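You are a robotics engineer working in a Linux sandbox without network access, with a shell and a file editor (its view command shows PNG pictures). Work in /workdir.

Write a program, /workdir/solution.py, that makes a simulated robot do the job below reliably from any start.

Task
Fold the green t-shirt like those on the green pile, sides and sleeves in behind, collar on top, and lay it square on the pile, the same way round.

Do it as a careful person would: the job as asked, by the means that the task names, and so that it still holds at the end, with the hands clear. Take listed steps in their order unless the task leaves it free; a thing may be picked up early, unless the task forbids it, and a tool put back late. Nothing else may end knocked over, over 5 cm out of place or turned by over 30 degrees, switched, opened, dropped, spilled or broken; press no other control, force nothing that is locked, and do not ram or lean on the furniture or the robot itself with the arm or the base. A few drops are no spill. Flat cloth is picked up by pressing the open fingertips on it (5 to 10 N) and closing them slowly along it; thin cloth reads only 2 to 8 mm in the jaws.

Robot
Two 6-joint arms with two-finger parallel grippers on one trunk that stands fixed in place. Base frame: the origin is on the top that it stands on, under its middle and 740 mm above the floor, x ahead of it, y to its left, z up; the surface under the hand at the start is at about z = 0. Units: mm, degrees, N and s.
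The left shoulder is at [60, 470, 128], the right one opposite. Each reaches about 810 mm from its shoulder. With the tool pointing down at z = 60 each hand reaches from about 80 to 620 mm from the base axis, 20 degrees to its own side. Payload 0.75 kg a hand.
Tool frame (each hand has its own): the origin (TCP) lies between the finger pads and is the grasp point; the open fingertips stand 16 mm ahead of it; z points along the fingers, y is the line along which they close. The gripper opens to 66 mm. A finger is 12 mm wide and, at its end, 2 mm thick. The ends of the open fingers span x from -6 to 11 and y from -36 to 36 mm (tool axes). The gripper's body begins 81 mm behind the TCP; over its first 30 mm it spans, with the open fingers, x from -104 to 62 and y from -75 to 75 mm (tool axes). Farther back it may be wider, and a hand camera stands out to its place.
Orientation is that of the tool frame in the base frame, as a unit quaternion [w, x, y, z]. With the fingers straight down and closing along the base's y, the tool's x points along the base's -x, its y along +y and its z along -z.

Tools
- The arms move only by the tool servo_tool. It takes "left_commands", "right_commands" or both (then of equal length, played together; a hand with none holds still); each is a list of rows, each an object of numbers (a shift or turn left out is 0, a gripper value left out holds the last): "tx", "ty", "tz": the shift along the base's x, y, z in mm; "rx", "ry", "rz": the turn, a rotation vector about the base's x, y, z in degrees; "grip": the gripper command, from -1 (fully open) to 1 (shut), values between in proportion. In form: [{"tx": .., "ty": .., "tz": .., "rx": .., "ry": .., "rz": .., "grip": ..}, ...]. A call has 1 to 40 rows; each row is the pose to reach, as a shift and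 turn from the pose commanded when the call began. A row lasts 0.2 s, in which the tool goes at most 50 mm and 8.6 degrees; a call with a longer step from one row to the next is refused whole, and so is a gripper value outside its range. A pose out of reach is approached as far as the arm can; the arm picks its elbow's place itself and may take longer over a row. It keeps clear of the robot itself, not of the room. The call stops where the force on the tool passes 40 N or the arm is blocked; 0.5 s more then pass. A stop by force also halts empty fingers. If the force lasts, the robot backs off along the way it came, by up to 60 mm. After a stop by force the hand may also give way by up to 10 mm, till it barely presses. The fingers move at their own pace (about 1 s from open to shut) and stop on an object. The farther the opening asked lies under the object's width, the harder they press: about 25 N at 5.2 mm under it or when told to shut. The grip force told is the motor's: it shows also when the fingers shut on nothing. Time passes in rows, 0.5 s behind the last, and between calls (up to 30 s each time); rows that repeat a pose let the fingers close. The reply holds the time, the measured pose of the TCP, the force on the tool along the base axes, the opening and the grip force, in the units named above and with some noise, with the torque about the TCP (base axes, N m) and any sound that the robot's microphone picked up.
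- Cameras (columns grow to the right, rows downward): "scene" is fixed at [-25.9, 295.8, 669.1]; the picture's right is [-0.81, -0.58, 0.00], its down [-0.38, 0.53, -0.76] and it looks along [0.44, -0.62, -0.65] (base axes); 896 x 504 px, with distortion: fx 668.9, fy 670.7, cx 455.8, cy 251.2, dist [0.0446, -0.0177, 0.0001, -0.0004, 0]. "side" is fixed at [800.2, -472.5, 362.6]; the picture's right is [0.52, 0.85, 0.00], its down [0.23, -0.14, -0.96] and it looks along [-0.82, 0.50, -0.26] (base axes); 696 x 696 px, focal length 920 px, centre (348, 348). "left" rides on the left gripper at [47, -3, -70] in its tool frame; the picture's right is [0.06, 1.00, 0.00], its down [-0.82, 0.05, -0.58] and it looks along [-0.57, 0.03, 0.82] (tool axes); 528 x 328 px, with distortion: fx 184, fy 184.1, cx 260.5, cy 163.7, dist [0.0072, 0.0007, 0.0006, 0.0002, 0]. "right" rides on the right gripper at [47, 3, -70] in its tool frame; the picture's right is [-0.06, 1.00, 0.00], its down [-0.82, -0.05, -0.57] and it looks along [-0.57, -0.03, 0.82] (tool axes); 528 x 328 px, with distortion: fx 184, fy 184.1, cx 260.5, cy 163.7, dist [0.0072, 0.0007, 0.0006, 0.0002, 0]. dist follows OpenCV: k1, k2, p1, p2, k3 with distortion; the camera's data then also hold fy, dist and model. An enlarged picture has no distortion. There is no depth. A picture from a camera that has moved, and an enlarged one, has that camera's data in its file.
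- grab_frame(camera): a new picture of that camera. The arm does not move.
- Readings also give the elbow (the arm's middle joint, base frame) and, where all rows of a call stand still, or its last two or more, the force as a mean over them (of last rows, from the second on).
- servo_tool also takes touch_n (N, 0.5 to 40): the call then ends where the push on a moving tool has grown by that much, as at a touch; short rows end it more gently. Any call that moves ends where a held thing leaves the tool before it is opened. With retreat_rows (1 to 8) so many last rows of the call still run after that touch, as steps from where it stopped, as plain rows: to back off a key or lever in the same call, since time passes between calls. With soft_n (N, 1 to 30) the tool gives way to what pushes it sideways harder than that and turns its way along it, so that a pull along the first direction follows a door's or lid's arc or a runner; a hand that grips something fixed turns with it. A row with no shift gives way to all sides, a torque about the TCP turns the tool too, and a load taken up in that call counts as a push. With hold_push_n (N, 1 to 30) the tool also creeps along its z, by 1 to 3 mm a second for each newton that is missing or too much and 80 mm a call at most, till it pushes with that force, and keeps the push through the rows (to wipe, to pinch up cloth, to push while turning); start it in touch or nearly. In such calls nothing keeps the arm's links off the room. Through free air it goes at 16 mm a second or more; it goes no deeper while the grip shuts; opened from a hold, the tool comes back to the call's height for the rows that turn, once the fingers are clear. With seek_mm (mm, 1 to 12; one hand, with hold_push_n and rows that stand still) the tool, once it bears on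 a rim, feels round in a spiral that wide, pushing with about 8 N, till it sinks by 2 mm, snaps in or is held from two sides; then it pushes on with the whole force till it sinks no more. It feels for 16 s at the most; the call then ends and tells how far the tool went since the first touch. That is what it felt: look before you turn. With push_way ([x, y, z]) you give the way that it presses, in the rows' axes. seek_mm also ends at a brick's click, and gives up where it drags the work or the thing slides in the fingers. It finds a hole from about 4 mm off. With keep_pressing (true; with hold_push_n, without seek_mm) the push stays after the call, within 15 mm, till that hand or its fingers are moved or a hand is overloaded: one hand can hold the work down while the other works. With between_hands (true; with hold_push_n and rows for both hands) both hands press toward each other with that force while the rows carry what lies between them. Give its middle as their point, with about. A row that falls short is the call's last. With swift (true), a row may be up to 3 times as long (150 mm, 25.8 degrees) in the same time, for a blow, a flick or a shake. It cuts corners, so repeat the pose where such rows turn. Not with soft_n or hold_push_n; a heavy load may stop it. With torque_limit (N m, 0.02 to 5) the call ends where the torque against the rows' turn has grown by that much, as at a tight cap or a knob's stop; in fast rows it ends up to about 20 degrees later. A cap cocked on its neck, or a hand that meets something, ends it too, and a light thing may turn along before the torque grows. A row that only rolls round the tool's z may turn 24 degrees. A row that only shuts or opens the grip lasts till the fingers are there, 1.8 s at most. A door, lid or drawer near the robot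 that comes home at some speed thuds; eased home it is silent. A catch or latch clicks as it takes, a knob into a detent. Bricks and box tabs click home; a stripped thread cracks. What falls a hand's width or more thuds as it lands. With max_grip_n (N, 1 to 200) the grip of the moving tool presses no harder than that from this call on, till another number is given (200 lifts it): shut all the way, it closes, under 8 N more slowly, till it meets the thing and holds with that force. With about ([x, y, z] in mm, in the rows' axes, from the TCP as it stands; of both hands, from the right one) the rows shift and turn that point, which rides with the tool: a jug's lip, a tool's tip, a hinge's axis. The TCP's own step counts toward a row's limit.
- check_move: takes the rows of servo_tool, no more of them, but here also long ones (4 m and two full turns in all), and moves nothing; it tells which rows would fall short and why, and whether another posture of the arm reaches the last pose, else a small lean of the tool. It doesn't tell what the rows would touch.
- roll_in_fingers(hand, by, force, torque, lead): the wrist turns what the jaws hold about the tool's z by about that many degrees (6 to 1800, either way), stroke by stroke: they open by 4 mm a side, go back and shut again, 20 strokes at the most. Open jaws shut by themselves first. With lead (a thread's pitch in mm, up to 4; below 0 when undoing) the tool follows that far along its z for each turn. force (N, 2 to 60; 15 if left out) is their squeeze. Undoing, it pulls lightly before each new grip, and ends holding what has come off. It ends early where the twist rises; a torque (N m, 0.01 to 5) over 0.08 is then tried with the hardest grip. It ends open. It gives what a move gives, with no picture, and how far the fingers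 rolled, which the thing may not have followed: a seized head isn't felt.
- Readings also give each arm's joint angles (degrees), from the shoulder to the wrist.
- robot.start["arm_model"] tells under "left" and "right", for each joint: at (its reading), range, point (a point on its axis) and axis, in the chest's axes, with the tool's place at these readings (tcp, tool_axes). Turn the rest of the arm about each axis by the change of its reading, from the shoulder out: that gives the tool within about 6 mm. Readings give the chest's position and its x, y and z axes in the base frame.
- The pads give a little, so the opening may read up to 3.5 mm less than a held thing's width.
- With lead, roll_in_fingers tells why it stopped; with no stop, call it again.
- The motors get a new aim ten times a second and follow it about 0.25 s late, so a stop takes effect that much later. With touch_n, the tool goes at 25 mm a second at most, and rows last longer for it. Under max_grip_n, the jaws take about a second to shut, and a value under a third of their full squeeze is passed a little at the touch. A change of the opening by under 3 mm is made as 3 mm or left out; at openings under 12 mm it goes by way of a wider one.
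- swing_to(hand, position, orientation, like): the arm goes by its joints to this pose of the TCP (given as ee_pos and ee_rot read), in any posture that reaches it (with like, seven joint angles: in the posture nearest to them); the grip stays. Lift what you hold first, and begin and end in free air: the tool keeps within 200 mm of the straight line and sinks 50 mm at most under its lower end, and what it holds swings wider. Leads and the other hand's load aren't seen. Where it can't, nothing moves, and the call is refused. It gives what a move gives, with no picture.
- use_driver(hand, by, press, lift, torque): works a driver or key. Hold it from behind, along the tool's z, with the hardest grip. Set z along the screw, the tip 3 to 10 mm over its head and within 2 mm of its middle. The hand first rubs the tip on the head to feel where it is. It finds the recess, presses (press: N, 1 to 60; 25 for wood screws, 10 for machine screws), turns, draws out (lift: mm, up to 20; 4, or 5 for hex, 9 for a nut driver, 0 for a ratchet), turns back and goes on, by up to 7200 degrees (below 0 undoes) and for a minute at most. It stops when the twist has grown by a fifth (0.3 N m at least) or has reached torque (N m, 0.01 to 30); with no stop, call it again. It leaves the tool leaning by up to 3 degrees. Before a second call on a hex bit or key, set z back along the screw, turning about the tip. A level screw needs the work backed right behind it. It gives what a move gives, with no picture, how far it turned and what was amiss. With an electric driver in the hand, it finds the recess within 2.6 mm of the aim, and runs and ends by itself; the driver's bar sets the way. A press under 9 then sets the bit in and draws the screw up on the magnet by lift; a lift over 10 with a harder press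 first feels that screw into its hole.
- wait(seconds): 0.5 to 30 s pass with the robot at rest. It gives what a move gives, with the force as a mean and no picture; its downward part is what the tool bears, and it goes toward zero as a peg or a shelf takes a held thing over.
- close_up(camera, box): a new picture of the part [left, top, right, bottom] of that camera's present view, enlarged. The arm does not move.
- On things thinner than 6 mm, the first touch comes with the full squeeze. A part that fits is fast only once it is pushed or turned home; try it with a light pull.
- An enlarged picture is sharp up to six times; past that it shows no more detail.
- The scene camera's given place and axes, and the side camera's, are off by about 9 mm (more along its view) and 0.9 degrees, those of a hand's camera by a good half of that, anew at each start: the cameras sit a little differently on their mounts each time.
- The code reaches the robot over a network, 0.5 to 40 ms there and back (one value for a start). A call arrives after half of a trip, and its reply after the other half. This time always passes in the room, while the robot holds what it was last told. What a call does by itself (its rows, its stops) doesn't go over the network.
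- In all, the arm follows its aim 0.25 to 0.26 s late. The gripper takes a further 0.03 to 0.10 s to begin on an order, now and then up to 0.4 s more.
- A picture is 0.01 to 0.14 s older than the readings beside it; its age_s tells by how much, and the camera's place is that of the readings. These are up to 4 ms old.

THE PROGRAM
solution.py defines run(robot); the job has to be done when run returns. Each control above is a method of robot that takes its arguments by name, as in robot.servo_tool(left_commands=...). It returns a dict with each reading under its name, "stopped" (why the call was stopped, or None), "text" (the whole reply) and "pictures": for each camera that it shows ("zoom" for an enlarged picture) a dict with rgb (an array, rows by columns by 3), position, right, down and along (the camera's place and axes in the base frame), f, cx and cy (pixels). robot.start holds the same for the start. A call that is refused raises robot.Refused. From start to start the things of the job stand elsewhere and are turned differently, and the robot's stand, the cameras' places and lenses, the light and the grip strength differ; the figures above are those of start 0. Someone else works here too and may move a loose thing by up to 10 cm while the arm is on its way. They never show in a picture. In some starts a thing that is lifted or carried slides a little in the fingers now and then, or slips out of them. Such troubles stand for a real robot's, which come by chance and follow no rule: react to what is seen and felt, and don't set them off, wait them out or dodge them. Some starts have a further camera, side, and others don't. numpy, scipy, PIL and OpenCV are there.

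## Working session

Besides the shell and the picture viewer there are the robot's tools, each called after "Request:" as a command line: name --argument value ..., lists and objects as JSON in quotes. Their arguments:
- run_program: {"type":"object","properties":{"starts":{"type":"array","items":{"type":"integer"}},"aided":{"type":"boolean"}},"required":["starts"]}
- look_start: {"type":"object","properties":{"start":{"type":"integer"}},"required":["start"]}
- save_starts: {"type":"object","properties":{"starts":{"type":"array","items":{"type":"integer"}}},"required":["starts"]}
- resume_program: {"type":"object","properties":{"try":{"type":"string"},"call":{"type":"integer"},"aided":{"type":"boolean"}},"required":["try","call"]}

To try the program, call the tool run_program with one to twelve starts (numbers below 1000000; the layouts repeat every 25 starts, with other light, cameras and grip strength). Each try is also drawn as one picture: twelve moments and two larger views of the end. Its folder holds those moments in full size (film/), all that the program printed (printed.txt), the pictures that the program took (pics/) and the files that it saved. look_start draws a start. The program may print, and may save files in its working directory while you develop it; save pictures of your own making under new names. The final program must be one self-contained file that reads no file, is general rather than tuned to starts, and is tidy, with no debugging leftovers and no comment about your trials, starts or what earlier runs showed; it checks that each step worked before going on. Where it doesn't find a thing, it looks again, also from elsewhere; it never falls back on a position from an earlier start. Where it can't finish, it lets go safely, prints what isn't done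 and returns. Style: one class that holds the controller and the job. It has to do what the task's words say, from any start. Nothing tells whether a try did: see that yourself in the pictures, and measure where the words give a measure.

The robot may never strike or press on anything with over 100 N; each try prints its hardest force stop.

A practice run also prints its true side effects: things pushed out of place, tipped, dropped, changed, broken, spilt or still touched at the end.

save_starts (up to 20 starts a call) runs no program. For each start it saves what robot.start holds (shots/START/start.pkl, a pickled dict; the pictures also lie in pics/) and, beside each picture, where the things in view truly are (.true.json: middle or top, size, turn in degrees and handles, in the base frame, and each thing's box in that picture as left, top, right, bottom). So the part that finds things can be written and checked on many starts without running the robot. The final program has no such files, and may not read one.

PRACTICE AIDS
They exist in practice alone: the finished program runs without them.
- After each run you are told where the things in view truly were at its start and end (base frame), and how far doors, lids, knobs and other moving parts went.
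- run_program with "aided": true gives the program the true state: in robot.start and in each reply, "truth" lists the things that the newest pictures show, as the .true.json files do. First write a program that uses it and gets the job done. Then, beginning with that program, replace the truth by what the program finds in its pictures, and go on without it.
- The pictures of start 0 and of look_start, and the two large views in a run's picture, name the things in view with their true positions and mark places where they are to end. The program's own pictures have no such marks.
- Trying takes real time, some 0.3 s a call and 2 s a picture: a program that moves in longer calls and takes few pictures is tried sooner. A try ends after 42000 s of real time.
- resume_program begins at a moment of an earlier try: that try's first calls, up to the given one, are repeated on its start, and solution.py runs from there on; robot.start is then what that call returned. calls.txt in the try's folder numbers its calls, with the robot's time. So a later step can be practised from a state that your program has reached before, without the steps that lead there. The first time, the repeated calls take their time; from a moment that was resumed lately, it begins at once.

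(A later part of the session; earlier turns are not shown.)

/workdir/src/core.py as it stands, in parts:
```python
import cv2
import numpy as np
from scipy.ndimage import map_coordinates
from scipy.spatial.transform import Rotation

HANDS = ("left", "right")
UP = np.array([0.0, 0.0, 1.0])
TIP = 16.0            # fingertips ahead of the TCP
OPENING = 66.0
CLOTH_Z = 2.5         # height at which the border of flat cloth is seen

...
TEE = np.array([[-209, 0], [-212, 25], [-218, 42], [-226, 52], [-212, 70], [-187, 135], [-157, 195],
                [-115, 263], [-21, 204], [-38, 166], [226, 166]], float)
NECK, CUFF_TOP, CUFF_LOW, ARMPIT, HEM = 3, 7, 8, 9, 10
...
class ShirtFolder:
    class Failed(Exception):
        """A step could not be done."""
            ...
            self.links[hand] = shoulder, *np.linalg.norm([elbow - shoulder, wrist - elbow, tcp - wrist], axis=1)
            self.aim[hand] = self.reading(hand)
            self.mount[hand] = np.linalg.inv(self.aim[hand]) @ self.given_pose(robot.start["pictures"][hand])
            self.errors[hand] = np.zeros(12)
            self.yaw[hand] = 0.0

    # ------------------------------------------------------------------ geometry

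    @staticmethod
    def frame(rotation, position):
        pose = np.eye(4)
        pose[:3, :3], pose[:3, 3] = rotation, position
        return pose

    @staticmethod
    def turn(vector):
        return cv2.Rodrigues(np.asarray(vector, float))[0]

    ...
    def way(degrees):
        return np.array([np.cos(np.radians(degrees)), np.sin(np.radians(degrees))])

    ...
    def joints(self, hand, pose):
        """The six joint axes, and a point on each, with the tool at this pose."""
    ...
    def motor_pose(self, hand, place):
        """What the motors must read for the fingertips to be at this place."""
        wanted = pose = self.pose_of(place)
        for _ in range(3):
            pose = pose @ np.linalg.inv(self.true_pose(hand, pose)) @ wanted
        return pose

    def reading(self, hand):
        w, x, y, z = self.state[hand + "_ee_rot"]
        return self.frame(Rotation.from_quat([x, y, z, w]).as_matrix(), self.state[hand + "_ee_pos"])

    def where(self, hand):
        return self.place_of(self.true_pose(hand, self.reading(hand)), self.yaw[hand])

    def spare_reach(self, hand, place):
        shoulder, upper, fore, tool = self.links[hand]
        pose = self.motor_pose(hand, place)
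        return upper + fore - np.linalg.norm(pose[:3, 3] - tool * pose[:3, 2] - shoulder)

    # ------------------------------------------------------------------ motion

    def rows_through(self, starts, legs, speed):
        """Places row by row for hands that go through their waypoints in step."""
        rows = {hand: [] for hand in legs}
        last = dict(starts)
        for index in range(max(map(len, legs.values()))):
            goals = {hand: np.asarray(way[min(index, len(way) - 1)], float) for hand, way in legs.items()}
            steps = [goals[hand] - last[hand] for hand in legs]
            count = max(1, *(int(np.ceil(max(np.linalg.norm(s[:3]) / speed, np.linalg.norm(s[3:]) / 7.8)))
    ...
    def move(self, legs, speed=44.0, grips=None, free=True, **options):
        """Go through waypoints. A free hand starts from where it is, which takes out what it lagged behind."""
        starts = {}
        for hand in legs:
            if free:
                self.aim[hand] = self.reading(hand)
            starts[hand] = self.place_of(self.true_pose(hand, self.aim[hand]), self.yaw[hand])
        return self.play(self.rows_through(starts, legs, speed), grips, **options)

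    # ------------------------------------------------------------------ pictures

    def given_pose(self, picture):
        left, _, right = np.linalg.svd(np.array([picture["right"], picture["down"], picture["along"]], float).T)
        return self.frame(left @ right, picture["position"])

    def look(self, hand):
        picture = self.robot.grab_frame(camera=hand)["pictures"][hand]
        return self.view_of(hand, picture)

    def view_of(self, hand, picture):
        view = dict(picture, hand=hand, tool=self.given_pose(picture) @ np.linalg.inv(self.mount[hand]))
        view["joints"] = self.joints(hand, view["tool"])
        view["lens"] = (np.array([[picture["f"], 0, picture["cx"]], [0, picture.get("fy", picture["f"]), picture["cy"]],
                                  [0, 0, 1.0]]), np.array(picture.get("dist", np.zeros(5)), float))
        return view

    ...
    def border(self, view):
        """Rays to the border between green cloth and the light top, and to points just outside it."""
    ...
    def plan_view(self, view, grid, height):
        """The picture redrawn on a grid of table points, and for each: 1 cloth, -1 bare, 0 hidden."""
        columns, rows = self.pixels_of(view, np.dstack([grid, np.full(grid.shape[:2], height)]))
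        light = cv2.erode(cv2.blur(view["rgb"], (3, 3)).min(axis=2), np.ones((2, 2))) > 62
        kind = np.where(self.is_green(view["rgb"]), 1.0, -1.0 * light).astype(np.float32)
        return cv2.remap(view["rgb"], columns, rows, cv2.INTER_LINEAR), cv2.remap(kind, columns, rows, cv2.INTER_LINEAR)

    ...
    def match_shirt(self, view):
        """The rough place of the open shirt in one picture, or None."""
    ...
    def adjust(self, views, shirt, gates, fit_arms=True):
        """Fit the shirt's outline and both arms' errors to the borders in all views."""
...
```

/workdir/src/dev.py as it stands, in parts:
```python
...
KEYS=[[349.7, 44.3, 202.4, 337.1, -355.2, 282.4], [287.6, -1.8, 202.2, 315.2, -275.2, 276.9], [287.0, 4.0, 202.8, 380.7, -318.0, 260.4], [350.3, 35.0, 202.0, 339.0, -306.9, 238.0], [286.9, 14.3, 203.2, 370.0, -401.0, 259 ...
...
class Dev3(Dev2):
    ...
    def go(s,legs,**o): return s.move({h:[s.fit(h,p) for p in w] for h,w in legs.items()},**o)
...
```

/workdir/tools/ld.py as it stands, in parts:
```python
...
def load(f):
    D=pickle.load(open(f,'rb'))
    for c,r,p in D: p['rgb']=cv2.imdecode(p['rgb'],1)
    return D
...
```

View /workdir/view/m.png

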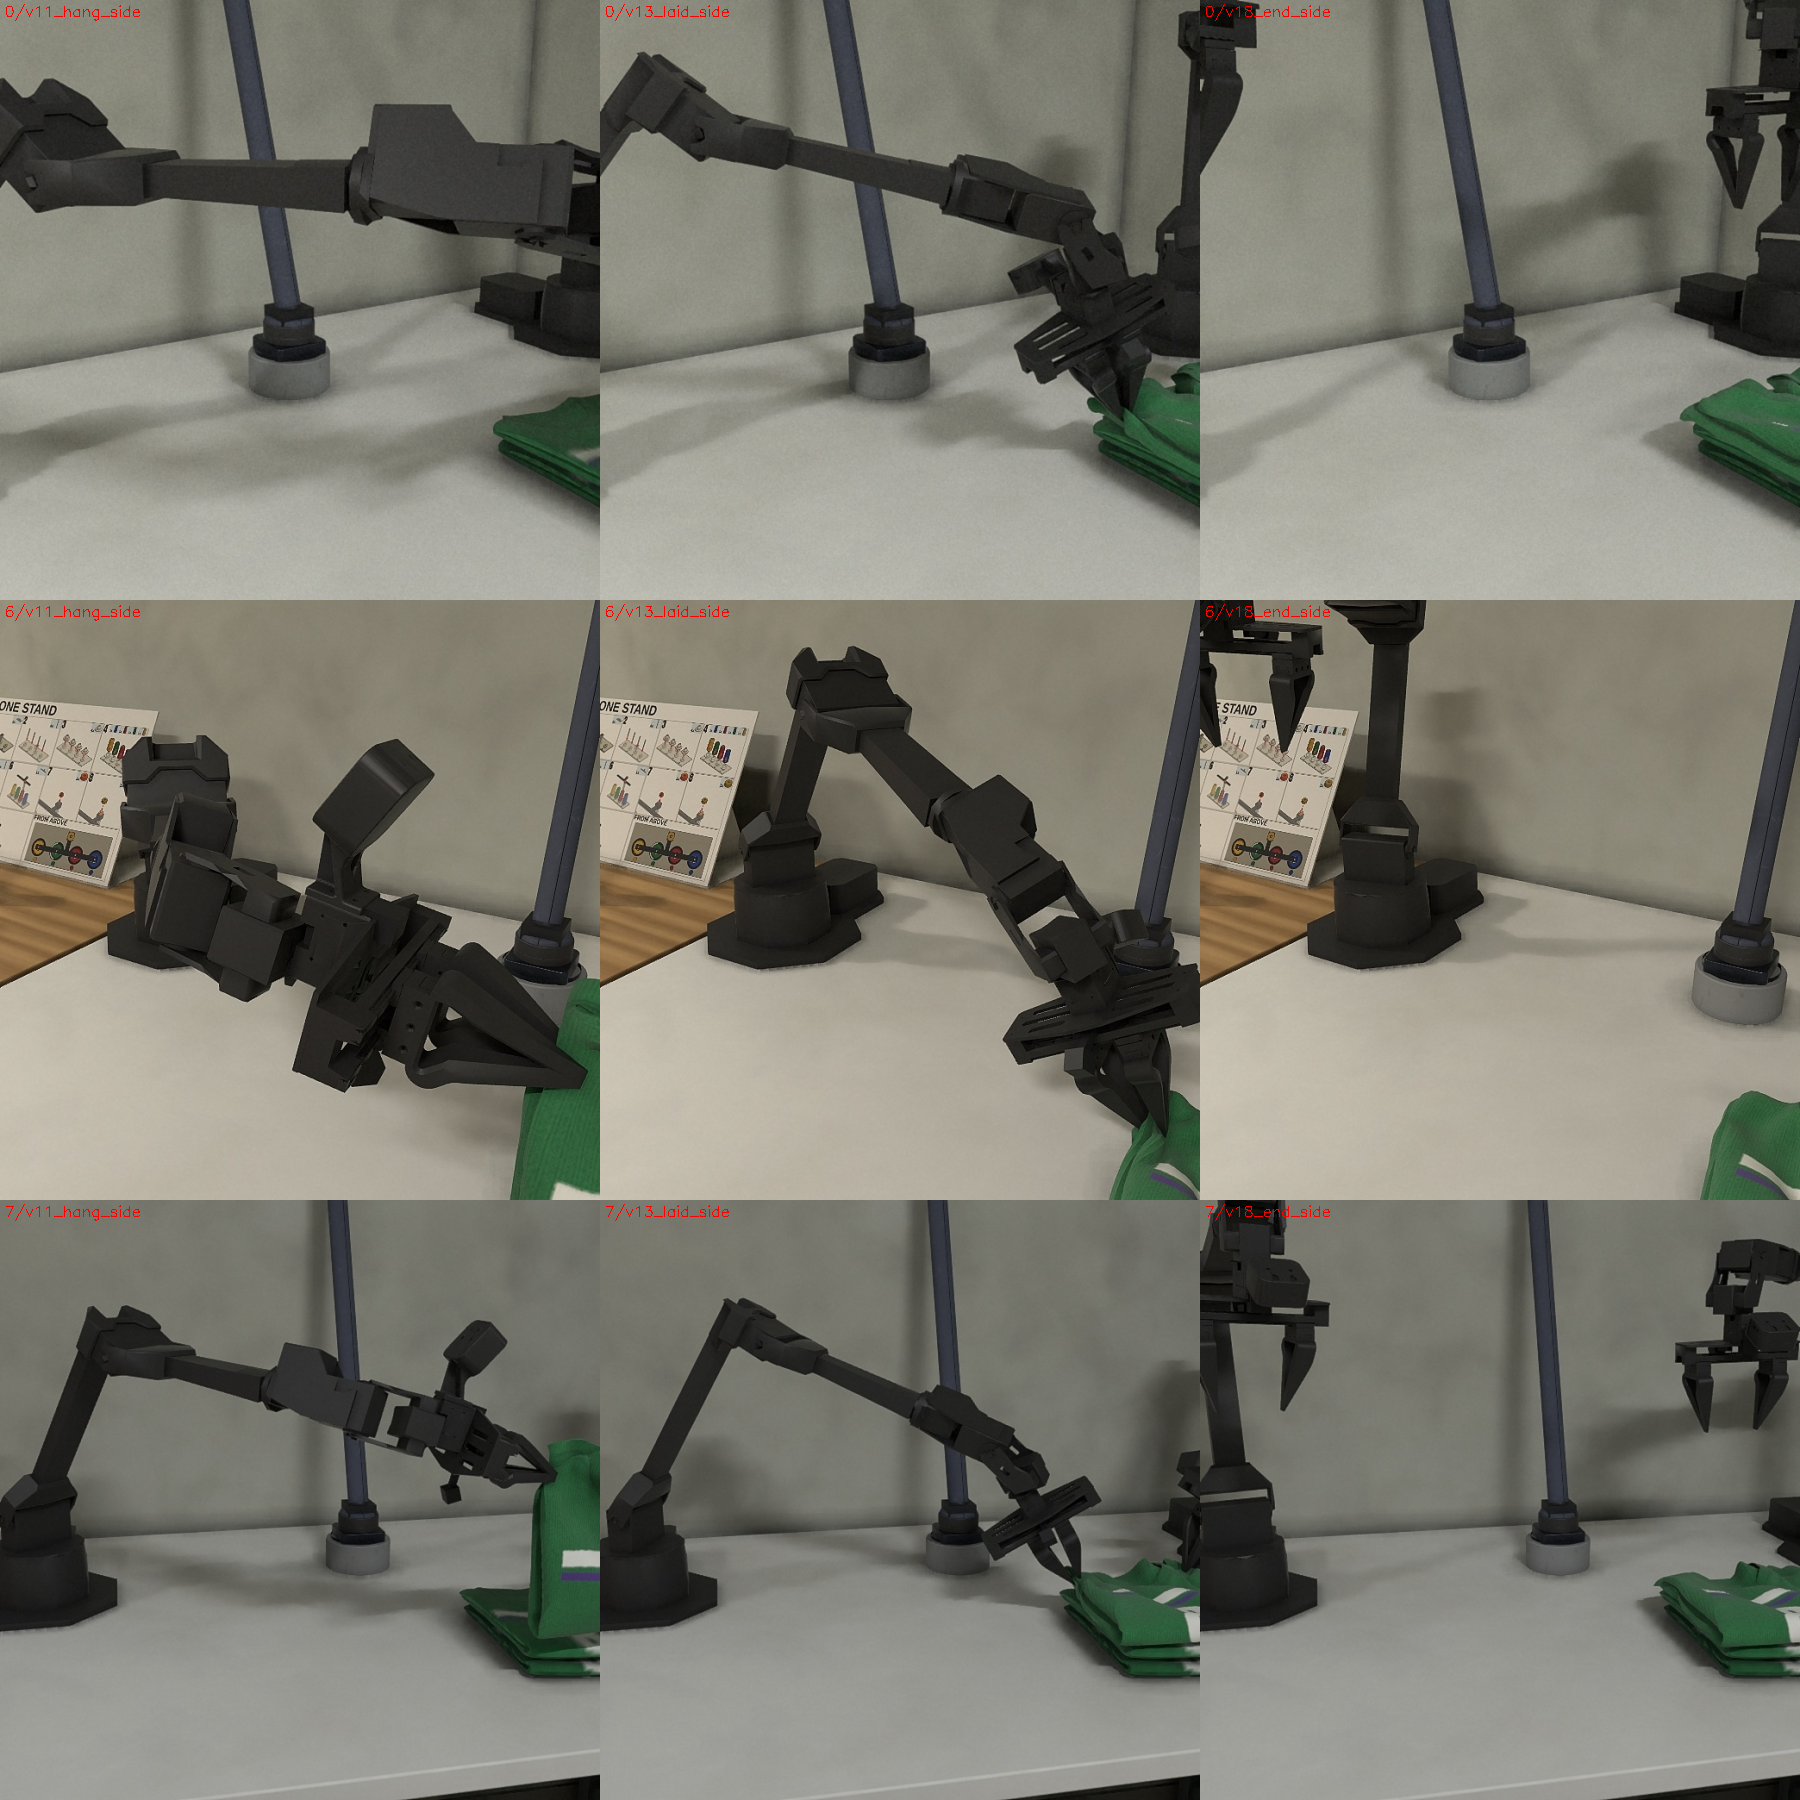

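```bash
cd /workdir; grep -h "TEXT" runs/01[234]_start*/log.txt | cut -c1-160 | sed 's/[0-9.-]\+/N/g' | sort | uniq -c | sort -rn | head; cat > src/job.py <<'E'

    def survey_shirt(self):
        """Find the open shirt. Its outline, seen from eight poses, also shows the errors of both arms."""
        tour = {"right": [[-155, 0, 284, 0, 0, 0], [15, -150, 145, 90, 0, 0],
                          [195, 0, 185, 175, 5, 9], [15, -30, 185, -70, 0, 10]],
                "left": [[-155, 100, 284, 0, 0, 0], [15, 150, 145, -90, 0, 0],
                         [135, 100, 135, -170, 10, -17], [15, 70, 185, 80, 0, -20]]}
        for _ in range(3):
            shirt, views = self.spot_shirt(), []
            middle = np.r_[shirt[:2], 0, 0, 0, 0]
            for hand, places in tour.items():
                for place in places:
                    views.append(self.look_from(hand, middle + place))
                    views[-1]["border"] = self.border(views[-1])
                    shirt = self.adjust(views, shirt, (60, 40, 25, 12))
                self.park(hand)
            self.shirt = self.adjust(views, shirt, (8, 5, 5))
            if min(view["fit"][1] for view in views) >= 60:
                return
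            self.errors = {hand: np.zeros(12) for hand in HANDS}
        raise self.Failed("the views of the open shirt do not agree")

    def spot_shirt(self):
        for hand, y in (("right", -100), ("right", -250), ("left", 100)):
            shirt = self.match_shirt(self.look_from(hand, [130, y, 284, 0, 0, 0]))
            if shirt is not None:
                return shirt
            self.park(hand)
        raise self.Failed("no open green t-shirt was seen")

    def follow_shirt(self):
        """Look at the shirt again and take up any shift of it."""
        view = self.look_from("right", np.r_[self.on_shirt(-155, 0), 284, self.shirt[2], 0, 0])
        view["border"] = self.border(view)
        self.shirt = self.adjust([view], self.shirt, (20, 10, 6), fit_arms=False)
        return view

    def on_shirt(self, along, across):
        return self.shirt[:2] + along * self.way(self.shirt[2]) + across * self.way(self.shirt[2] + 90)

    # ------------------------------------------------------------------ folded things

    def patches(self, view, middle, heading, height, reach):
        """A grid of table points and the green patches on it, numbered, with their prints filled in."""
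        grid = self.grid(np.asarray(middle, float), heading, reach, reach, STEP)
        green = (self.plan_view(view, grid, height)[1] > 0).astype(np.uint8)
        green = cv2.morphologyEx(green, cv2.MORPH_OPEN, np.ones((2, 2)))
        green = binary_fill_holes(cv2.morphologyEx(green, cv2.MORPH_CLOSE, np.ones((3, 3))))
        return grid, cv2.connectedComponents(green.astype(np.uint8))[1]

    def patch_near(self, view, middle, heading, height):
        """The points of the patch that has most of its cloth near this place, or None."""
        grid, labels = self.patches(view, middle, heading, height, 300)
        votes = np.bincount(labels[np.linalg.norm(grid - middle, axis=2) < 90], minlength=2)[1:]
        return grid[labels == votes.argmax() + 1] if votes.max() * STEP ** 2 > 2500 else None

    def measure(self, view, middle, heading, height):
        """The box round a folded thing, and its two side edges from end to end, or None."""
        points = self.patch_near(view, middle, heading, height)
        if points is None:
            return None

        def area(angle):
            return np.prod(np.ptp(np.percentile(points[::3] @ self.axes(angle).T, [1.5, 98.5], axis=0), axis=0))

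        heading = min(heading + np.arange(-44, 45, 4.0), key=area)
        heading = min(heading + np.arange(-3, 3.1, 0.5), key=area)
        along, across = (points @ self.axes(heading).T).T
        near, far = np.percentile(along, [0.1, 99.5]) + [-2, 2]
        stations = np.arange(near + 2, far - 1, 4.0)
        right, left = np.array([np.percentile(across[abs(along - station) < 3], [0, 100]) for station in stations]).T
        centre = np.array([(near + far) / 2, np.median(left + right) / 2])
        return SimpleNamespace(middle=centre @ self.axes(heading), heading=heading, length=far - near,
                               width=np.median(left - right) + 1, stations=stations - centre[0],
                               left=left - centre[1], right=right - centre[1], area=len(points) * STEP ** 2)

    def on_box(self, box, along, across):
        return box.middle + np.array([along, across]) @ self.axes(box.heading)

    @staticmethod
    def sides_of(box, start, end):
        """The left and right edge of a box over a stretch of its length."""
        part = (box.stations >= start) & (box.stations <= end)
        return np.median(box.left[part]), np.median(box.right[part])

    def inspect(self, hand, middle, heading, height, what):
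        """Measure a folded thing from above its near end, following it if it is not where it was thought."""
        for _ in range(4):
            place = np.r_[middle - 48 * self.way(heading), 235 + height, heading, -10 * self.way(heading)]
            box = self.measure(self.look_from(hand, place), middle, heading, height)
            if box is None:
                break
            if np.linalg.norm(box.middle - middle) < 25 and abs(box.heading - heading) < 12:
                return box
            middle, heading = box.middle, box.heading
        raise self.Failed(f"the {what} was not found again")

    def find_pile(self):
        """Find the green patch that is not the open shirt, feel its height and measure it."""
        for place in ([200, 300, 260, 0, 0, 0], [230, 150, 260, 0, 0, 0], [300, 400, 260, 0, 0, 0]):
            grid, labels = self.patches(self.look_from("left", place), [330, 250], 0, 25, 330)
            outline = self.outline(self.shirt).astype(np.float32)
            for label in np.argsort(-np.bincount(labels.ravel())[1:]) + 1:
                points = grid[labels == label]
                middle = points.mean(axis=0)
                if 15000 < len(points) * STEP ** 2 < 80000 and cv2.pointPolygonTest(outline, tuple(middle), True) < -60:
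                    pile = self.inspect("left", middle, 0.0, 25, "pile")
                    self.top = self.feel_top(pile)
                    return self.inspect("left", pile.middle, pile.heading, self.top - 6, "pile")
        raise self.Failed("no green pile was seen")

    def feel_top(self, pile):
        place = np.r_[pile.middle, 110, pile.heading, 0, 0]
        self.go({"left": [place]})
        self.move({"left": [place - [0, 0, 105, 0, 0, 0]]}, speed=5, touch_n=4)
        top = self.where("left")[2]
        self.go({"left": [place]})
        return top

    # ------------------------------------------------------------------ grips

    def pinch(self, spots, opening):
        """Pinch an edge. A spot is (the inner finger's point, the heading over the edge, yaw, lean)."""
        def place(hand, width, height):
            point, outward, yaw, lean = spots[hand]
            return np.r_[point + self.way(outward) * max(width, 6) / 2, height, yaw, lean]

        self.go({hand: [place(hand, opening, 76), place(hand, opening, 28)] for hand in spots},
                grips=dict.fromkeys(spots, opening))
        self.move({hand: [place(hand, opening, 6)] for hand in spots}, speed=15)
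        widths = [opening] * 3 + list(np.linspace(opening, 0, 6)[1:]) + [0, 0]
        return self.shut({hand: [place(hand, width, 6) for width in widths] for hand in spots}, widths)

    def clamp(self, spots, thickness, opening=62.0):
        """Take all layers of an edge: the inner finger pins them while the outer one sweeps along the top."""
        def place(hand, width, above=0):
            point, outward, yaw = spots[hand]
            width = max(width, 6)
            tilt = self.tilt(width, thickness)
            return np.r_[point + self.way(outward) * width / 2 * np.cos(tilt),
                         above + 4 + max(width / 2 * np.sin(tilt), self.pinned - width / 2 * np.sin(tilt)),
                         yaw, -self.way(outward) * np.degrees(tilt)]

        self.go({hand: [place(hand, opening, 90), place(hand, opening, 30)] for hand in spots},
                grips=dict.fromkeys(spots, opening))
        self.move({hand: [place(hand, opening)] for hand in spots}, speed=15)
        widths = [opening] * 3 + list(np.linspace(opening, 0, 11)[1:]) + [0, 0]
        return self.shut({hand: [place(hand, width) for width in widths] for hand in spots}, widths)

    def tilt(self, width, thickness):
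        self.pinned = thickness
        return np.arcsin(min(thickness / width, 0.42))

    def shut(self, rows, widths):
        self.play(rows, dict.fromkeys(rows, widths), hold_push_n=7, push_way=[0, 0, -1])
        for hand in rows:
            self.aim[hand][2, 3] = self.reading(hand)[2, 3] - 8
        return {hand: places[-1] for hand, places in rows.items()}

    def let_go(self, ends, shift):
        """Open on the spot and draw the fingers off along the way that the held edge has to fall."""
        self.play({hand: [end] * 3 + [self.reachable(hand, end + np.r_[shift * share, 0, 0, 0], 2)
                                      for share in (0.3, 0.6, 1)] for hand, end in ends.items()},
                  dict.fromkeys(ends, 36))
        self.go({hand: [end + np.r_[shift + 50 * UP, 0, 0, 0]] for hand, end in ends.items()})

    @staticmethod
    def arc(start, end, rise, count):
        """Places along an arc whose height is this share of half its span."""
        shares = np.arange(1, count + 1) / count
        places = start + (end - start) * (0.3 * (1 - np.cos(np.pi * shares)) + 0.4 * shares)[:, None]
        places[:, 2] += rise * np.linalg.norm((end - start)[:2]) / 2 * np.sin(np.pi * shares)
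        return places

    # ------------------------------------------------------------------ the folds

    def fold_side(self, hand):
        """Swing a cuff briskly across the back: the whole side follows it over the fold line."""
        side, heading, half = SIDE[hand], self.shirt[2], self.shirt[3:].reshape(-1, 2)
        along, across = half[CUFF_TOP] + 0.43 * (half[CUFF_LOW] - half[CUFF_TOP]) - [0, 20]
        start = self.pinch({hand: (self.on_shirt(along, side * across), heading + 90 * side, heading, [0, 0])}, 36)[hand]
        lean = {"left": -40, "right": -20}[hand]
        end = np.r_[self.on_shirt(along - self.slant, side * (self.pile.width + 5 - across)), 14, heading,
                    lean * self.way(heading + 90)]
        self.swing(hand, start, [*self.arc(start, end, self.rise, 2), end])
        self.let_go({hand: end}, np.r_[-12 * side * self.way(heading + 90), 30])

    slant, rise = 15, 0.5

    def swing(self, hand, start, places):
        """Swift rows, each cut down to the step that a swift row may have."""
        last, rows = self.aim[hand][:3, 3], []
        for count, place in enumerate(places, 1):
            turn = places[-1][3:] - start[3:]
            place = np.r_[place[:3], start[3:] + turn * min(1, max(count / 2 if np.linalg.norm(turn) <= 44 else 0,
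                                                                    22 * count / max(np.linalg.norm(turn), 44)))]
            step = self.motor_pose(hand, place)[:3, 3] - last
            place[:3] -= step * max(0, 1 - 147 / max(np.linalg.norm(step), 1))
            last = self.motor_pose(hand, place)[:3, 3]
            rows.append(place)
        self.play({hand: rows}, swift=True)

    def fold_half(self, strip):
        """Carry the hem in both hands up to the shoulders."""
        heading, neck = strip.heading, -strip.length / 2
        shoulders = self.sides_of(strip, neck + 35, neck + 110)
        hem = self.sides_of(strip, -neck - 90, -neck - 35)
        self.hem_width = hem[0] - hem[1]
        spread = self.hem_width / 2 - 24
        lean = {"left": -33, "right": 26}
        length = self.shirt[3:].reshape(-1, 2)[[HEM, NECK], 0] @ [1, -1]
        self.go({"right": [np.r_[self.on_box(strip, 15, -150), 150, 90, 0, 20]]})
        starts = self.pinch({hand: (self.on_box(strip, neck + length - 22, np.mean(hem) + side * spread), heading,
                                    heading - 90 * side, lean[hand] * self.way(heading + 90))
                             for hand, side in SIDE.items()}, 38)
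        ends = {hand: np.r_[self.on_box(strip, neck + self.hem_short + 20, np.mean(shoulders) + side * spread), 18,
                            heading - 90 * side, np.array([-12, -25 * side]) @ self.axes(heading)]
                for hand, side in SIDE.items()}
        self.go({hand: self.arc(starts[hand], ends[hand], 0.55, 8) for hand in HANDS}, free=False)
        self.let_go(ends, np.r_[-22 * self.way(heading), 16])
        self.go({"left": [[220, 120, 150, -60, 0, 0], PARK["left"]], "right": [[200, -200, 150, 60, 0, 0]]})

    hem_short = 20

    def turn_round(self, packet, goal):
        """Lead the packet round by its open end, under the fingertips, till that end points away from the robot."""
        radius, lead = 165, packet.length / 2 - 50
        first, last = self.on_box(packet, radius - lead, 0), goal - (radius - lead) * self.way(0)

        def place(share, height):
            heading = packet.heading + (182 - packet.heading) * share
            return np.r_[first + (last - first) * share - radius * self.way(heading), height, heading, 0, 0]

        self.go({"right": [place(0, 80), place(0, 35)]}, grips={"right": OPENING})
        self.move({"right": [place(0, 12)]}, speed=15)
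        self.play({"right": [place(0, 12)] * 3}, hold_push_n=4, push_way=[0, 0, -1])
        height = self.where("right")[2] - 1
        self.aim["right"][2, 3] = self.reading("right")[2, 3] - 1
        self.move({"right": [place(share, height) for share in np.linspace(0, 1, 13)[1:]]}, free=False)
        self.go({"right": [place(1, 100)]})

    # ------------------------------------------------------------------ the pile

    def slide_pile(self, pile, goal, heading, lean):
        """Push the pile by a long side with the open left fingers; it lines up with them on the way."""
        travel = goal - pile.middle
        ahead = travel / np.linalg.norm(travel)
        side = -np.sign(ahead @ self.way(pile.heading + 90))
        steer = np.clip(1.5 * side * (pile.heading - heading), -22, 22) * self.way(self.heading(ahead) + 90 * side)

        def place(middle, heading, gap, height):
            outward = side * self.way(heading + 90)
            back = (self.pile.width / 2 + gap + steer @ -outward) / max(-ahead @ outward, 0.5)
            return np.r_[middle + steer - ahead * back, height, heading - 90, -outward * lean]

        self.go({"left": [place(pile.middle, pile.heading, 35, 130), place(pile.middle, pile.heading, 35, 70)]},
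                grips={"left": OPENING})
        self.move({"left": [place(pile.middle, pile.heading, 35, 9)]}, speed=25)
        self.move({"left": [place(pile.middle, pile.heading, 12, 9), place(pile.middle + travel / 4, heading, 3, 9),
                            place(goal, heading, 3, 9)]}, speed=22, free=False)
        self.go({"left": [place(goal, heading, 40, 9), place(goal, heading, 50, 130)]})

    def stack(self, packet, pile):
        """Take the packet by both sides of its open end, let it hang, and lay it collar up from the far end of the pile."""
        behind = 48
        station = packet.length / 2 - behind
        left, right = self.sides_of(packet, station - 16, station + 4)
        spread = min(left - right, self.hem_width) / 2 - self.depth
        starts = self.clamp({hand: (self.on_box(packet, station, (left + right) / 2 + side * spread),
                                    packet.heading + 90 * side, packet.heading) for hand, side in SIDE.items()},
                            self.thickness)
        spread = self.taut(spread, left - right)

        def both(box, along, height, roll, across=0.0):
            lean = (25 if roll < 90 else self.end_lean)
            lean += (72 - lean) * np.sin(np.radians(roll)) ** 2
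            return {hand: np.r_[self.on_box(box, along, across + side * spread), height, box.heading - side * roll,
                                -side * lean * self.way(box.heading + 90)] for hand, side in SIDE.items()}

        hang, far, centre = packet.length - behind, pile.length / 2, (left + right) / 2
        end = behind - packet.length / 2
        self.carry([both(packet, station - 5, 45, 20, centre), both(packet, station - 25, 110, 55, centre),
                    both(packet, station - 60, 190, 80, centre), both(packet, station - 70, self.top + hang + 25, 90, 60),
                    both(pile, far + 10, self.top + hang + 25, 90)], 35)
        self.note("hang")
        ends = both(pile, end, self.top + 16, 168)
        self.carry([both(pile, far + 5, self.top + hang - 15, 90), both(pile, far - 40, self.top + hang - 30, 100),
                    both(pile, far - 100, self.top + hang - 85, 115), both(pile, end + 35, self.top + 55, 145), ends], 30)
        self.note("laid")
        path = (0, 0), (3, 3), (8, 6), (20, 8), (40, 12), (55, 30), (60, 70)
        self.play({hand: [self.reachable(hand, ends[hand] + np.r_[side * out * self.way(pile.heading + 90), up, 0, 0, 0])
                          for out, up in path] for hand, side in SIDE.items()},
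                  dict.fromkeys(HANDS, [12, 24, 36, 36, 36, 36, 36]))
        self.go({"right": [[300, -150, 200, 90, 0, 10], PARK["right"]], "left": [[320, 300, 220, -90, 0, 0]]},
                grips=dict.fromkeys(HANDS, OPENING))

    depth, thickness, end_lean, stretch = 26, 6, 38, 6

    def taut(self, spread, width):
        return spread + 3 + self.stretch

    def carry(self, steps, speed):
        return self.go({hand: [step[hand] for step in steps] for hand in HANDS}, speed=speed, free=False)

    def note(self, what, thing=None):
        pass

    # ------------------------------------------------------------------ the job

    def work(self):
        self.go({hand: [PARK[hand]] for hand in HANDS}, grips=dict.fromkeys(HANDS, OPENING))
        self.survey_shirt()
        self.pile = self.find_pile()
        self.note("pile", self.pile)
        self.fold_side("left")
        self.go({"left": [[250, 100, 150, 0, 0, 0], PARK["left"]]}, grips={"left": OPENING})
        self.follow_shirt()
        self.note("L")
        self.fold_side("right")
        view = self.look_from("right", np.r_[self.on_shirt(-155, 0), 284, self.shirt[2], 0, 0])
        strip = self.measure(view, self.shirt[:2], self.shirt[2], 7)
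        self.note("R", strip)
        self.fold_half(strip)
        packet = self.inspect("right", self.on_box(strip, -strip.length / 4, 0), strip.heading, 14, "folded shirt")
        self.note("H", packet)
        self.turn_round(packet, np.array([310.0, -175.0]))
        packet = self.inspect("right", np.array([310.0, -175.0]), 0.0, 10, "folded shirt")
        self.note("S", packet)
        self.park("right")
        home = self.inspect("left", self.pile.middle, self.pile.heading, self.top - 6, "pile")
        self.note("pile", home)
        goal = np.array([home.middle[0], 145.0])
        self.slide_pile(home, goal, 0.0, 15)
        pile = self.inspect("left", goal, 0.0, self.top - 6, "pile")
        self.note("pile", pile)
        self.stack(packet, pile)
        whole = self.inspect("left", pile.middle, pile.heading, self.top + 14, "pile")
        self.note("on", whole)
        self.slide_pile(pile, home.middle, home.heading, 25)
        whole = self.inspect("left", home.middle, home.heading, self.top + 14, "pile")
        self.note("end", whole)
        self.park("left")
E
python - <<'E'
import re
p='/workdir/src/core.py'; s=open(p).read()
s=s.replace("import cv2\nimport numpy as np\nfrom scipy.ndimage import map_coordinates","from types import SimpleNamespace\n\nimport cv2\nimport numpy as np\nfrom scipy.ndimage import binary_fill_holes, map_coordinates")
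s=s.replace('HANDS = ("left", "right")\n','HANDS = ("left", "right")\nSIDE = {"left": 1, "right": -1}\nPARK = {"left": [300, 400, 280, -20, 0, 0], "right": [300, -420, 280, 20, 0, 0]}\n')
s=s.replace("CLOTH_Z = 2.5 ","STEP = 2.0            # mesh of the grids on which pictures are measured\nCLOTH_Z = 2.5 ")
s=s.replace('''    @staticmethod
    def heading(vector):''','''    def axes(self, degrees):
        return np.array([self.way(degrees), self.way(degrees + 90)])

    @staticmethod
    def heading(vector):''')
s=s.replace('''    # ------------------------------------------------------------------ motion
''','''    def reachable(self, hand, place, margin=7):
        """The place, with the fingers leaning away from the shoulder as far as the arm and its wrist need."""
        place = np.array(place, float)
        outward = place[:2] - self.links[hand][0][:2]
        for _ in range(60):
            axes = self.joints(hand, self.motor_pose(hand, place))[0]
            if self.spare_reach(hand, place) >= margin and axes[3] @ axes[5] > np.cos(np.radians(122)):
                break
            place[4:] += outward / np.linalg.norm(outward)
        return place

    # ------------------------------------------------------------------ motion
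''')
s=s.replace('''    # ------------------------------------------------------------------ pictures
''','''    def go(self, legs, **options):
        return self.move({hand: [self.reachable(hand, place) for place in way] for hand, way in legs.items()}, **options)

    def park(self, hand):
        self.go({hand: [PARK[hand]]}, grips={hand: OPENING})

    # ------------------------------------------------------------------ pictures
''')
s=s.replace('''    def view_of(self, hand, picture):''','''    def look_from(self, hand, place):
        self.go({hand: [place]}, grips={hand: OPENING})
        self.state = self.robot.wait(seconds=0.5)
        return self.look(hand)

    def view_of(self, hand, picture):''')
open(p,'w').write(s)
E
grep -n "^KEYS" src/dev.py | cut -c1-20; (cat <<'E'


import time, pickle, traceback
E
grep "^KEYS" src/dev.py; cat <<'E'
def start_no(robot):
    k=[*robot.start['left_ee_pos'],*robot.start['right_ee_pos']]
    return int(np.argmin(np.linalg.norm(np.array(KEYS)-k,axis=1)))
class Dev(ShirtFolder):
    def __init__(s,robot):
        super().__init__(robot); s.t0=time.time(); s.f=open('log.txt','w'); s.k=0; s.aided='truth' in robot.start; s.views=[]
    def log(s,*a):
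        with np.printoptions(precision=1,suppress=True,linewidth=200): print(*a,file=s.f,flush=True)
    def play(s,rows,grips=None,**o):
        ok=super().play(rows,grips,**o); L=s.state
        for h in rows:
            s.log(f"t={L['clock']:.1f} n={len(rows[h])}",h[0],'want',np.array(rows[h][-1]),'err',s.where(h)-rows[h][-1],'F',L[h+'_force'],'w',L[h+'_width'],L[h+'_finger_force'],(L['stopped'] or '')[:90])
        ex=[l for l in L['text'].split('\n') if not l.startswith(('clock','left_','right_','chest','left joints','right joints'))]
        if ex: s.log('   TEXT',' | '.join(ex)[:300])
        return ok
    def look(s,hand):
        r=s.robot.grab_frame(camera=hand); s.truth=r.get('truth',[]); s.view=s.view_of(hand,r['pictures'][hand])
        s.views.append((s.view,{h:e.copy() for h,e in s.errors.items()},s.truth)); return s.view
    def save(s,name,im): s.k+=1; cv2.imwrite(f'v{s.k:02d}_{name}.jpg',im[...,::-1])
    def zoom(s,name,h,box=(180,50,348,190)): s.save(name+'_zoom',s.robot.close_up(camera=h,box=list(box))['pictures']['zoom']['rgb'])
    def shot(s,name,*cams):
        for c in cams:
            if c in s.robot.start['pictures']: r=s.robot.grab_frame(camera=c); s.save(f'{name}_{c}',r['pictures'][c]['rgb']); s.truth=r.get('truth',[])
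    def tell(s,name):
        for t in s.truth:
            if t['name']=='green t-shirt': s.log('  TRUTH',name,t['own_corners'],t['neck'],t['top_z'])
        if name in('pile','on','end'): s.log('  PILE',name,[(t['centre'],t['yaw']-90,t['size']) for t in s.truth if t['name'].startswith('folded')])
    def plan(s,name,mid,heading,z,hl,hw,ref=None):
        im=s.plan_view(s.view,s.grid(np.array(mid,float),heading+180,hl,hw,1.),z)[0].copy()
        if ref: cv2.rectangle(im,(int(hw-ref[1]/2),int(hl-ref[0]/2)),(int(hw+ref[1]/2),int(hl+ref[0]/2)),(255,80,0),1)
        s.save(name+'_top',im)
    def note(s,what,b=None):
        if b is not None: s.log('BOX',what,b.middle,round(b.heading,1),'L',round(b.length,1),'W',round(b.width,1),'fill',round(b.area/b.length/b.width,3),'top',getattr(s,'top',None))
        if what=='L': s.plan(what,s.shirt[:2],s.shirt[2],7,260,290); s.log('refit',s.shirt[:3],s.view['fit'])
        if what=='R': s.plan(what,b.middle,b.heading,7,260,140,(b.length,189)); s.log('  widths',(b.left-b.right)[8::8])
        if what in('H','S'): s.plan(what,b.middle,b.heading,12,150,140,(229,189))
        if what=='pile': s.plan(what,b.middle,b.heading,s.top-6,150,140,(229,189)); s.last=b
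        if what in('on','end'):
            P=sorted([t for t in s.truth if t['name'].startswith('folded')],key=lambda t:-t['centre'][2])
            m,a=(P[0]['centre'][:2],P[0]['yaw']-90) if P else ((s.last.middle,s.last.heading) if what=='on' else (b.middle,b.heading))
            s.plan(what,m,a,s.top+14,150,140,(229,189))
        if what in('hang','laid','end'): s.shot(what,'scene','side')
        s.tell(what)
    def survey_shirt(s):
        super().survey_shirt(); s.log('shirt',s.shirt,[v[0].get('fit') for v in s.views])
    def clamp(s,*a,**k):
        r=super().clamp(*a,**k); s.zoom('open','left'); s.zoom('open','right'); return r
    def trial(s):
        try: s.work()
        except Exception: s.log(traceback.format_exc()); print(traceback.format_exc()[-300:])
        pickle.dump(s.views,open('views.pkl','wb'))
E
) > src/wrap.py
cat > exp/e12.py <<'E'
class Edge(Dev):
    def tilt(s,w,t): s.pinned=3; return np.radians(28)
    def taut(s,spread,width): return width/2-s.stretch
def run(robot):
    var=start_no(robot)
    if var<8: s=Dev(robot); s.thickness=[5,9][var//4]; s.stretch=[4,10][var%2]; s.depth=[22,30][var//2%2]
    else: s=Edge(robot); s.depth=28; s.stretch=[16,10][var%2]; s.end_lean=[32,46][var//2%2]
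    s.trial()
E
cat src/core.py src/job.py src/wrap.py exp/e12.py > solution.py; python -c "import solution"; python - <<'E'
import pickle,glob,sys,os,numpy as np
sys.path.insert(0,'/workdir'); os.chdir('/tmp'); from solution import *
np.set_printoptions(precision=1,suppress=True,linewidth=200)
class R: start=pickle.load(open('/workdir/shots/0/start.pkl','rb'))
s=Dev(R)
for h,p in (('left',[200,269,271,0,-10,0]),('left',[352,289,271,6,-10,0]),('left',[352,145,271,0,-10,0]),('left',[309,386,271,-9,-10,0]),('right',[138,-100,249,0,-10,0]),('right',[262,-175,245,0,-10,0]),('left',[400,20,9,-90,0,25]),('left',[400,10,130,-90,0,25])): print(h,s.reachable(h,p))
E
grep -h "^shirt" runs/014_start*/log.txt runs/013_start*/log.txt -A1 | grep -o "), [0-9]*)" | tr -d '(), ' | sort -n | head -5
```

```text
      4    TEXT left hand out of reach, approached as far as the arm can: row N (row N: joint N at its end (N is at the shoulder); short by N mm and N degrees)
      2    TEXT right hand out of reach, approached as far as the arm can: row N (row N: joint N at its end (N is at the shoulder); short by N mm and N degrees)
      2    TEXT left hand out of reach, approached as far as the arm can: row N (row N: the arm can't take that pose from this posture; short by N mm and N degre
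      1    TEXT the left upper arm leant on something, up to N N
65:KEYS=[[349.7, 44.
left [200. 269. 271.   0. -10.   0.]
left [352. 289. 271.   6. -10.   0.]
left [352. 145. 271.   0. -10.   0.]
left [309. 386. 271.  -9. -10.   0.]
right [ 138. -100.  249.    0.  -10.    0.]
right [ 262. -175.  245.    0.  -10.    0.]
left [400.   20.    9.  -90.    7.8  14.6]
left [400.   10.  130.  -90.   14.3   5.7]
150
151
151
151
151
```

```bash
cd /workdir; python - <<'E'
p='/workdir/src/job.py'; s=open(p).read()
s=s.replace('''        self.move({"left": [place(pile.middle, pile.heading, 35, 9)]}, speed=25)
        self.move({"left": [place(pile.middle, pile.heading, 12, 9), place(pile.middle + travel / 4, heading, 3, 9),
                            place(goal, heading, 3, 9)]}, speed=22, free=False)''','''        self.go({"left": [place(pile.middle, pile.heading, 35, 9)]}, speed=25)
        self.go({"left": [place(pile.middle, pile.heading, 12, 9), place(pile.middle + travel / 4, heading, 3, 9),
                          place(goal, heading, 3, 9)]}, speed=22, free=False)''')
open(p,'w').write(s)
E
cat src/core.py src/job.py src/wrap.py exp/e12.py > solution.py
cat > tools/fake.py <<'E'
# kinematic stand-in for the robot: finds plain programming errors before a real try
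import pickle,sys,os,numpy as np
from scipy.spatial.transform import Rotation as Ro
class Fake:
    class Refused(Exception): pass
    def __init__(s,n=0):
        s.start=pickle.load(open(f'/workdir/shots/{n}/start.pkl','rb')); s.st={k:v for k,v in s.start.items() if k!='pictures'}; s.st.update(stopped=None,text='')
    def servo_tool(s,left_commands=None,right_commands=None,swift=False,**o):
        for h,c in (('left',left_commands),('right',right_commands)):
            if not c: continue
            assert len(c)<=40; lp,lr=np.zeros(3),Ro.identity()
            for r in c:
                p=np.array([r[k] for k in('tx','ty','tz')]); R=Ro.from_rotvec([r[k] for k in('rx','ry','rz')],degrees=True)
                d,a=np.linalg.norm(p-lp),np.degrees((R*lr.inv()).magnitude()); f=3 if swift else 1
                if d>50*f or a>8.6*f: print('REFUSED',h,d,a,sys._getframe(3).f_code.co_name,sys._getframe(4).f_code.co_name)
                lp,lr=p,R
            w,x,y,z=s.st[h+'_ee_rot']; x,y,z,w=(R*Ro.from_quat([x,y,z,w])).as_quat()
            s.st[h+'_ee_rot']=[w,x,y,z]; s.st[h+'_ee_pos']=list(np.array(s.st[h+'_ee_pos'])+p)
            if 'grip' in r: s.st[h+'_width']=max(5.,33*(1-r['grip']))
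        return dict(s.st)
    def wait(s,seconds): return dict(s.st)
    def grab_frame(s,camera): return dict(pictures={camera:s.start['pictures'][camera]})
    def close_up(s,camera,box): return dict(pictures={'zoom':s.start['pictures'][camera]})
E
python - <<'E'
import sys,os; sys.path[:0]=['/workdir','/workdir/tools']; os.chdir('/tmp'); from solution import *; from fake import Fake
np.set_printoptions(precision=1,suppress=True,linewidth=200)
def box(m,a,L=229,W=189): st=np.arange(-L/2,L/2,4); return SimpleNamespace(middle=np.array(m,float),heading=a,length=L,width=W,stations=st,left=st*0+W/2,right=st*0-W/2,area=L*W)
for n,(m,a) in enumerate((([349,352],23),([350,352],-32),([247,269],-5))):
    s=Dev(Fake(n)); s.shirt=np.r_[285,-100,0,TEE.ravel()]; s.pile=box(m,a); s.top=42; s.note=lambda *a:0
    s.go({h:[PARK[h]] for h in HANDS}); s.fold_side('left'); s.park('left'); s.fold_side('right'); s.fold_half(box([285,-100],0,452)); s.turn_round(box([180,-100],0,222),np.array([310.,-175])); s.park('right')
    s.slide_pile(s.pile,np.array([m[0],145.]),0.,15); s.stack(box([310,-175],1,222),box([m[0],145],0)); s.slide_pile(box([m[0],145],0),s.pile.middle,a,25)
    print(''.join(l[:75]+'\n' for l in open('log.txt').readlines()[-4:]))
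v=s.look('left'); print(s.measure(v,np.array([300.,-100]),0,3).middle)
E
```

```text
t=0.0 n=14 l want [371.  255.4   9.  -67.   -9.8  23. ] err [-0.  0. -0.  0
   TEXT 

t=0.0 n=4 l want [371.  204.4 130.  -67.   -9.8  23. ] err [-0.  0. -0.  0.
   TEXT 


t=0.0 n=15 l want [ 328.   250.8    9.  -122.    13.2   21.2] err [-0.  0. 
   TEXT 

t=0.0 n=4 l want [ 328.   195.4  130.  -122.    13.2   21.2] err [-0.  0.  
   TEXT 


t=0.0 n=9 l want [239.5 171.8   9.  -95.    2.2  24.9] err [ 0. -0. -0.  0.
   TEXT 

t=0.0 n=4 l want [239.5 124.6 130.  -95.    2.2  24.9] err [ 0.  0.  0.  0.
   TEXT 


[ 335.1 -123.2]
```

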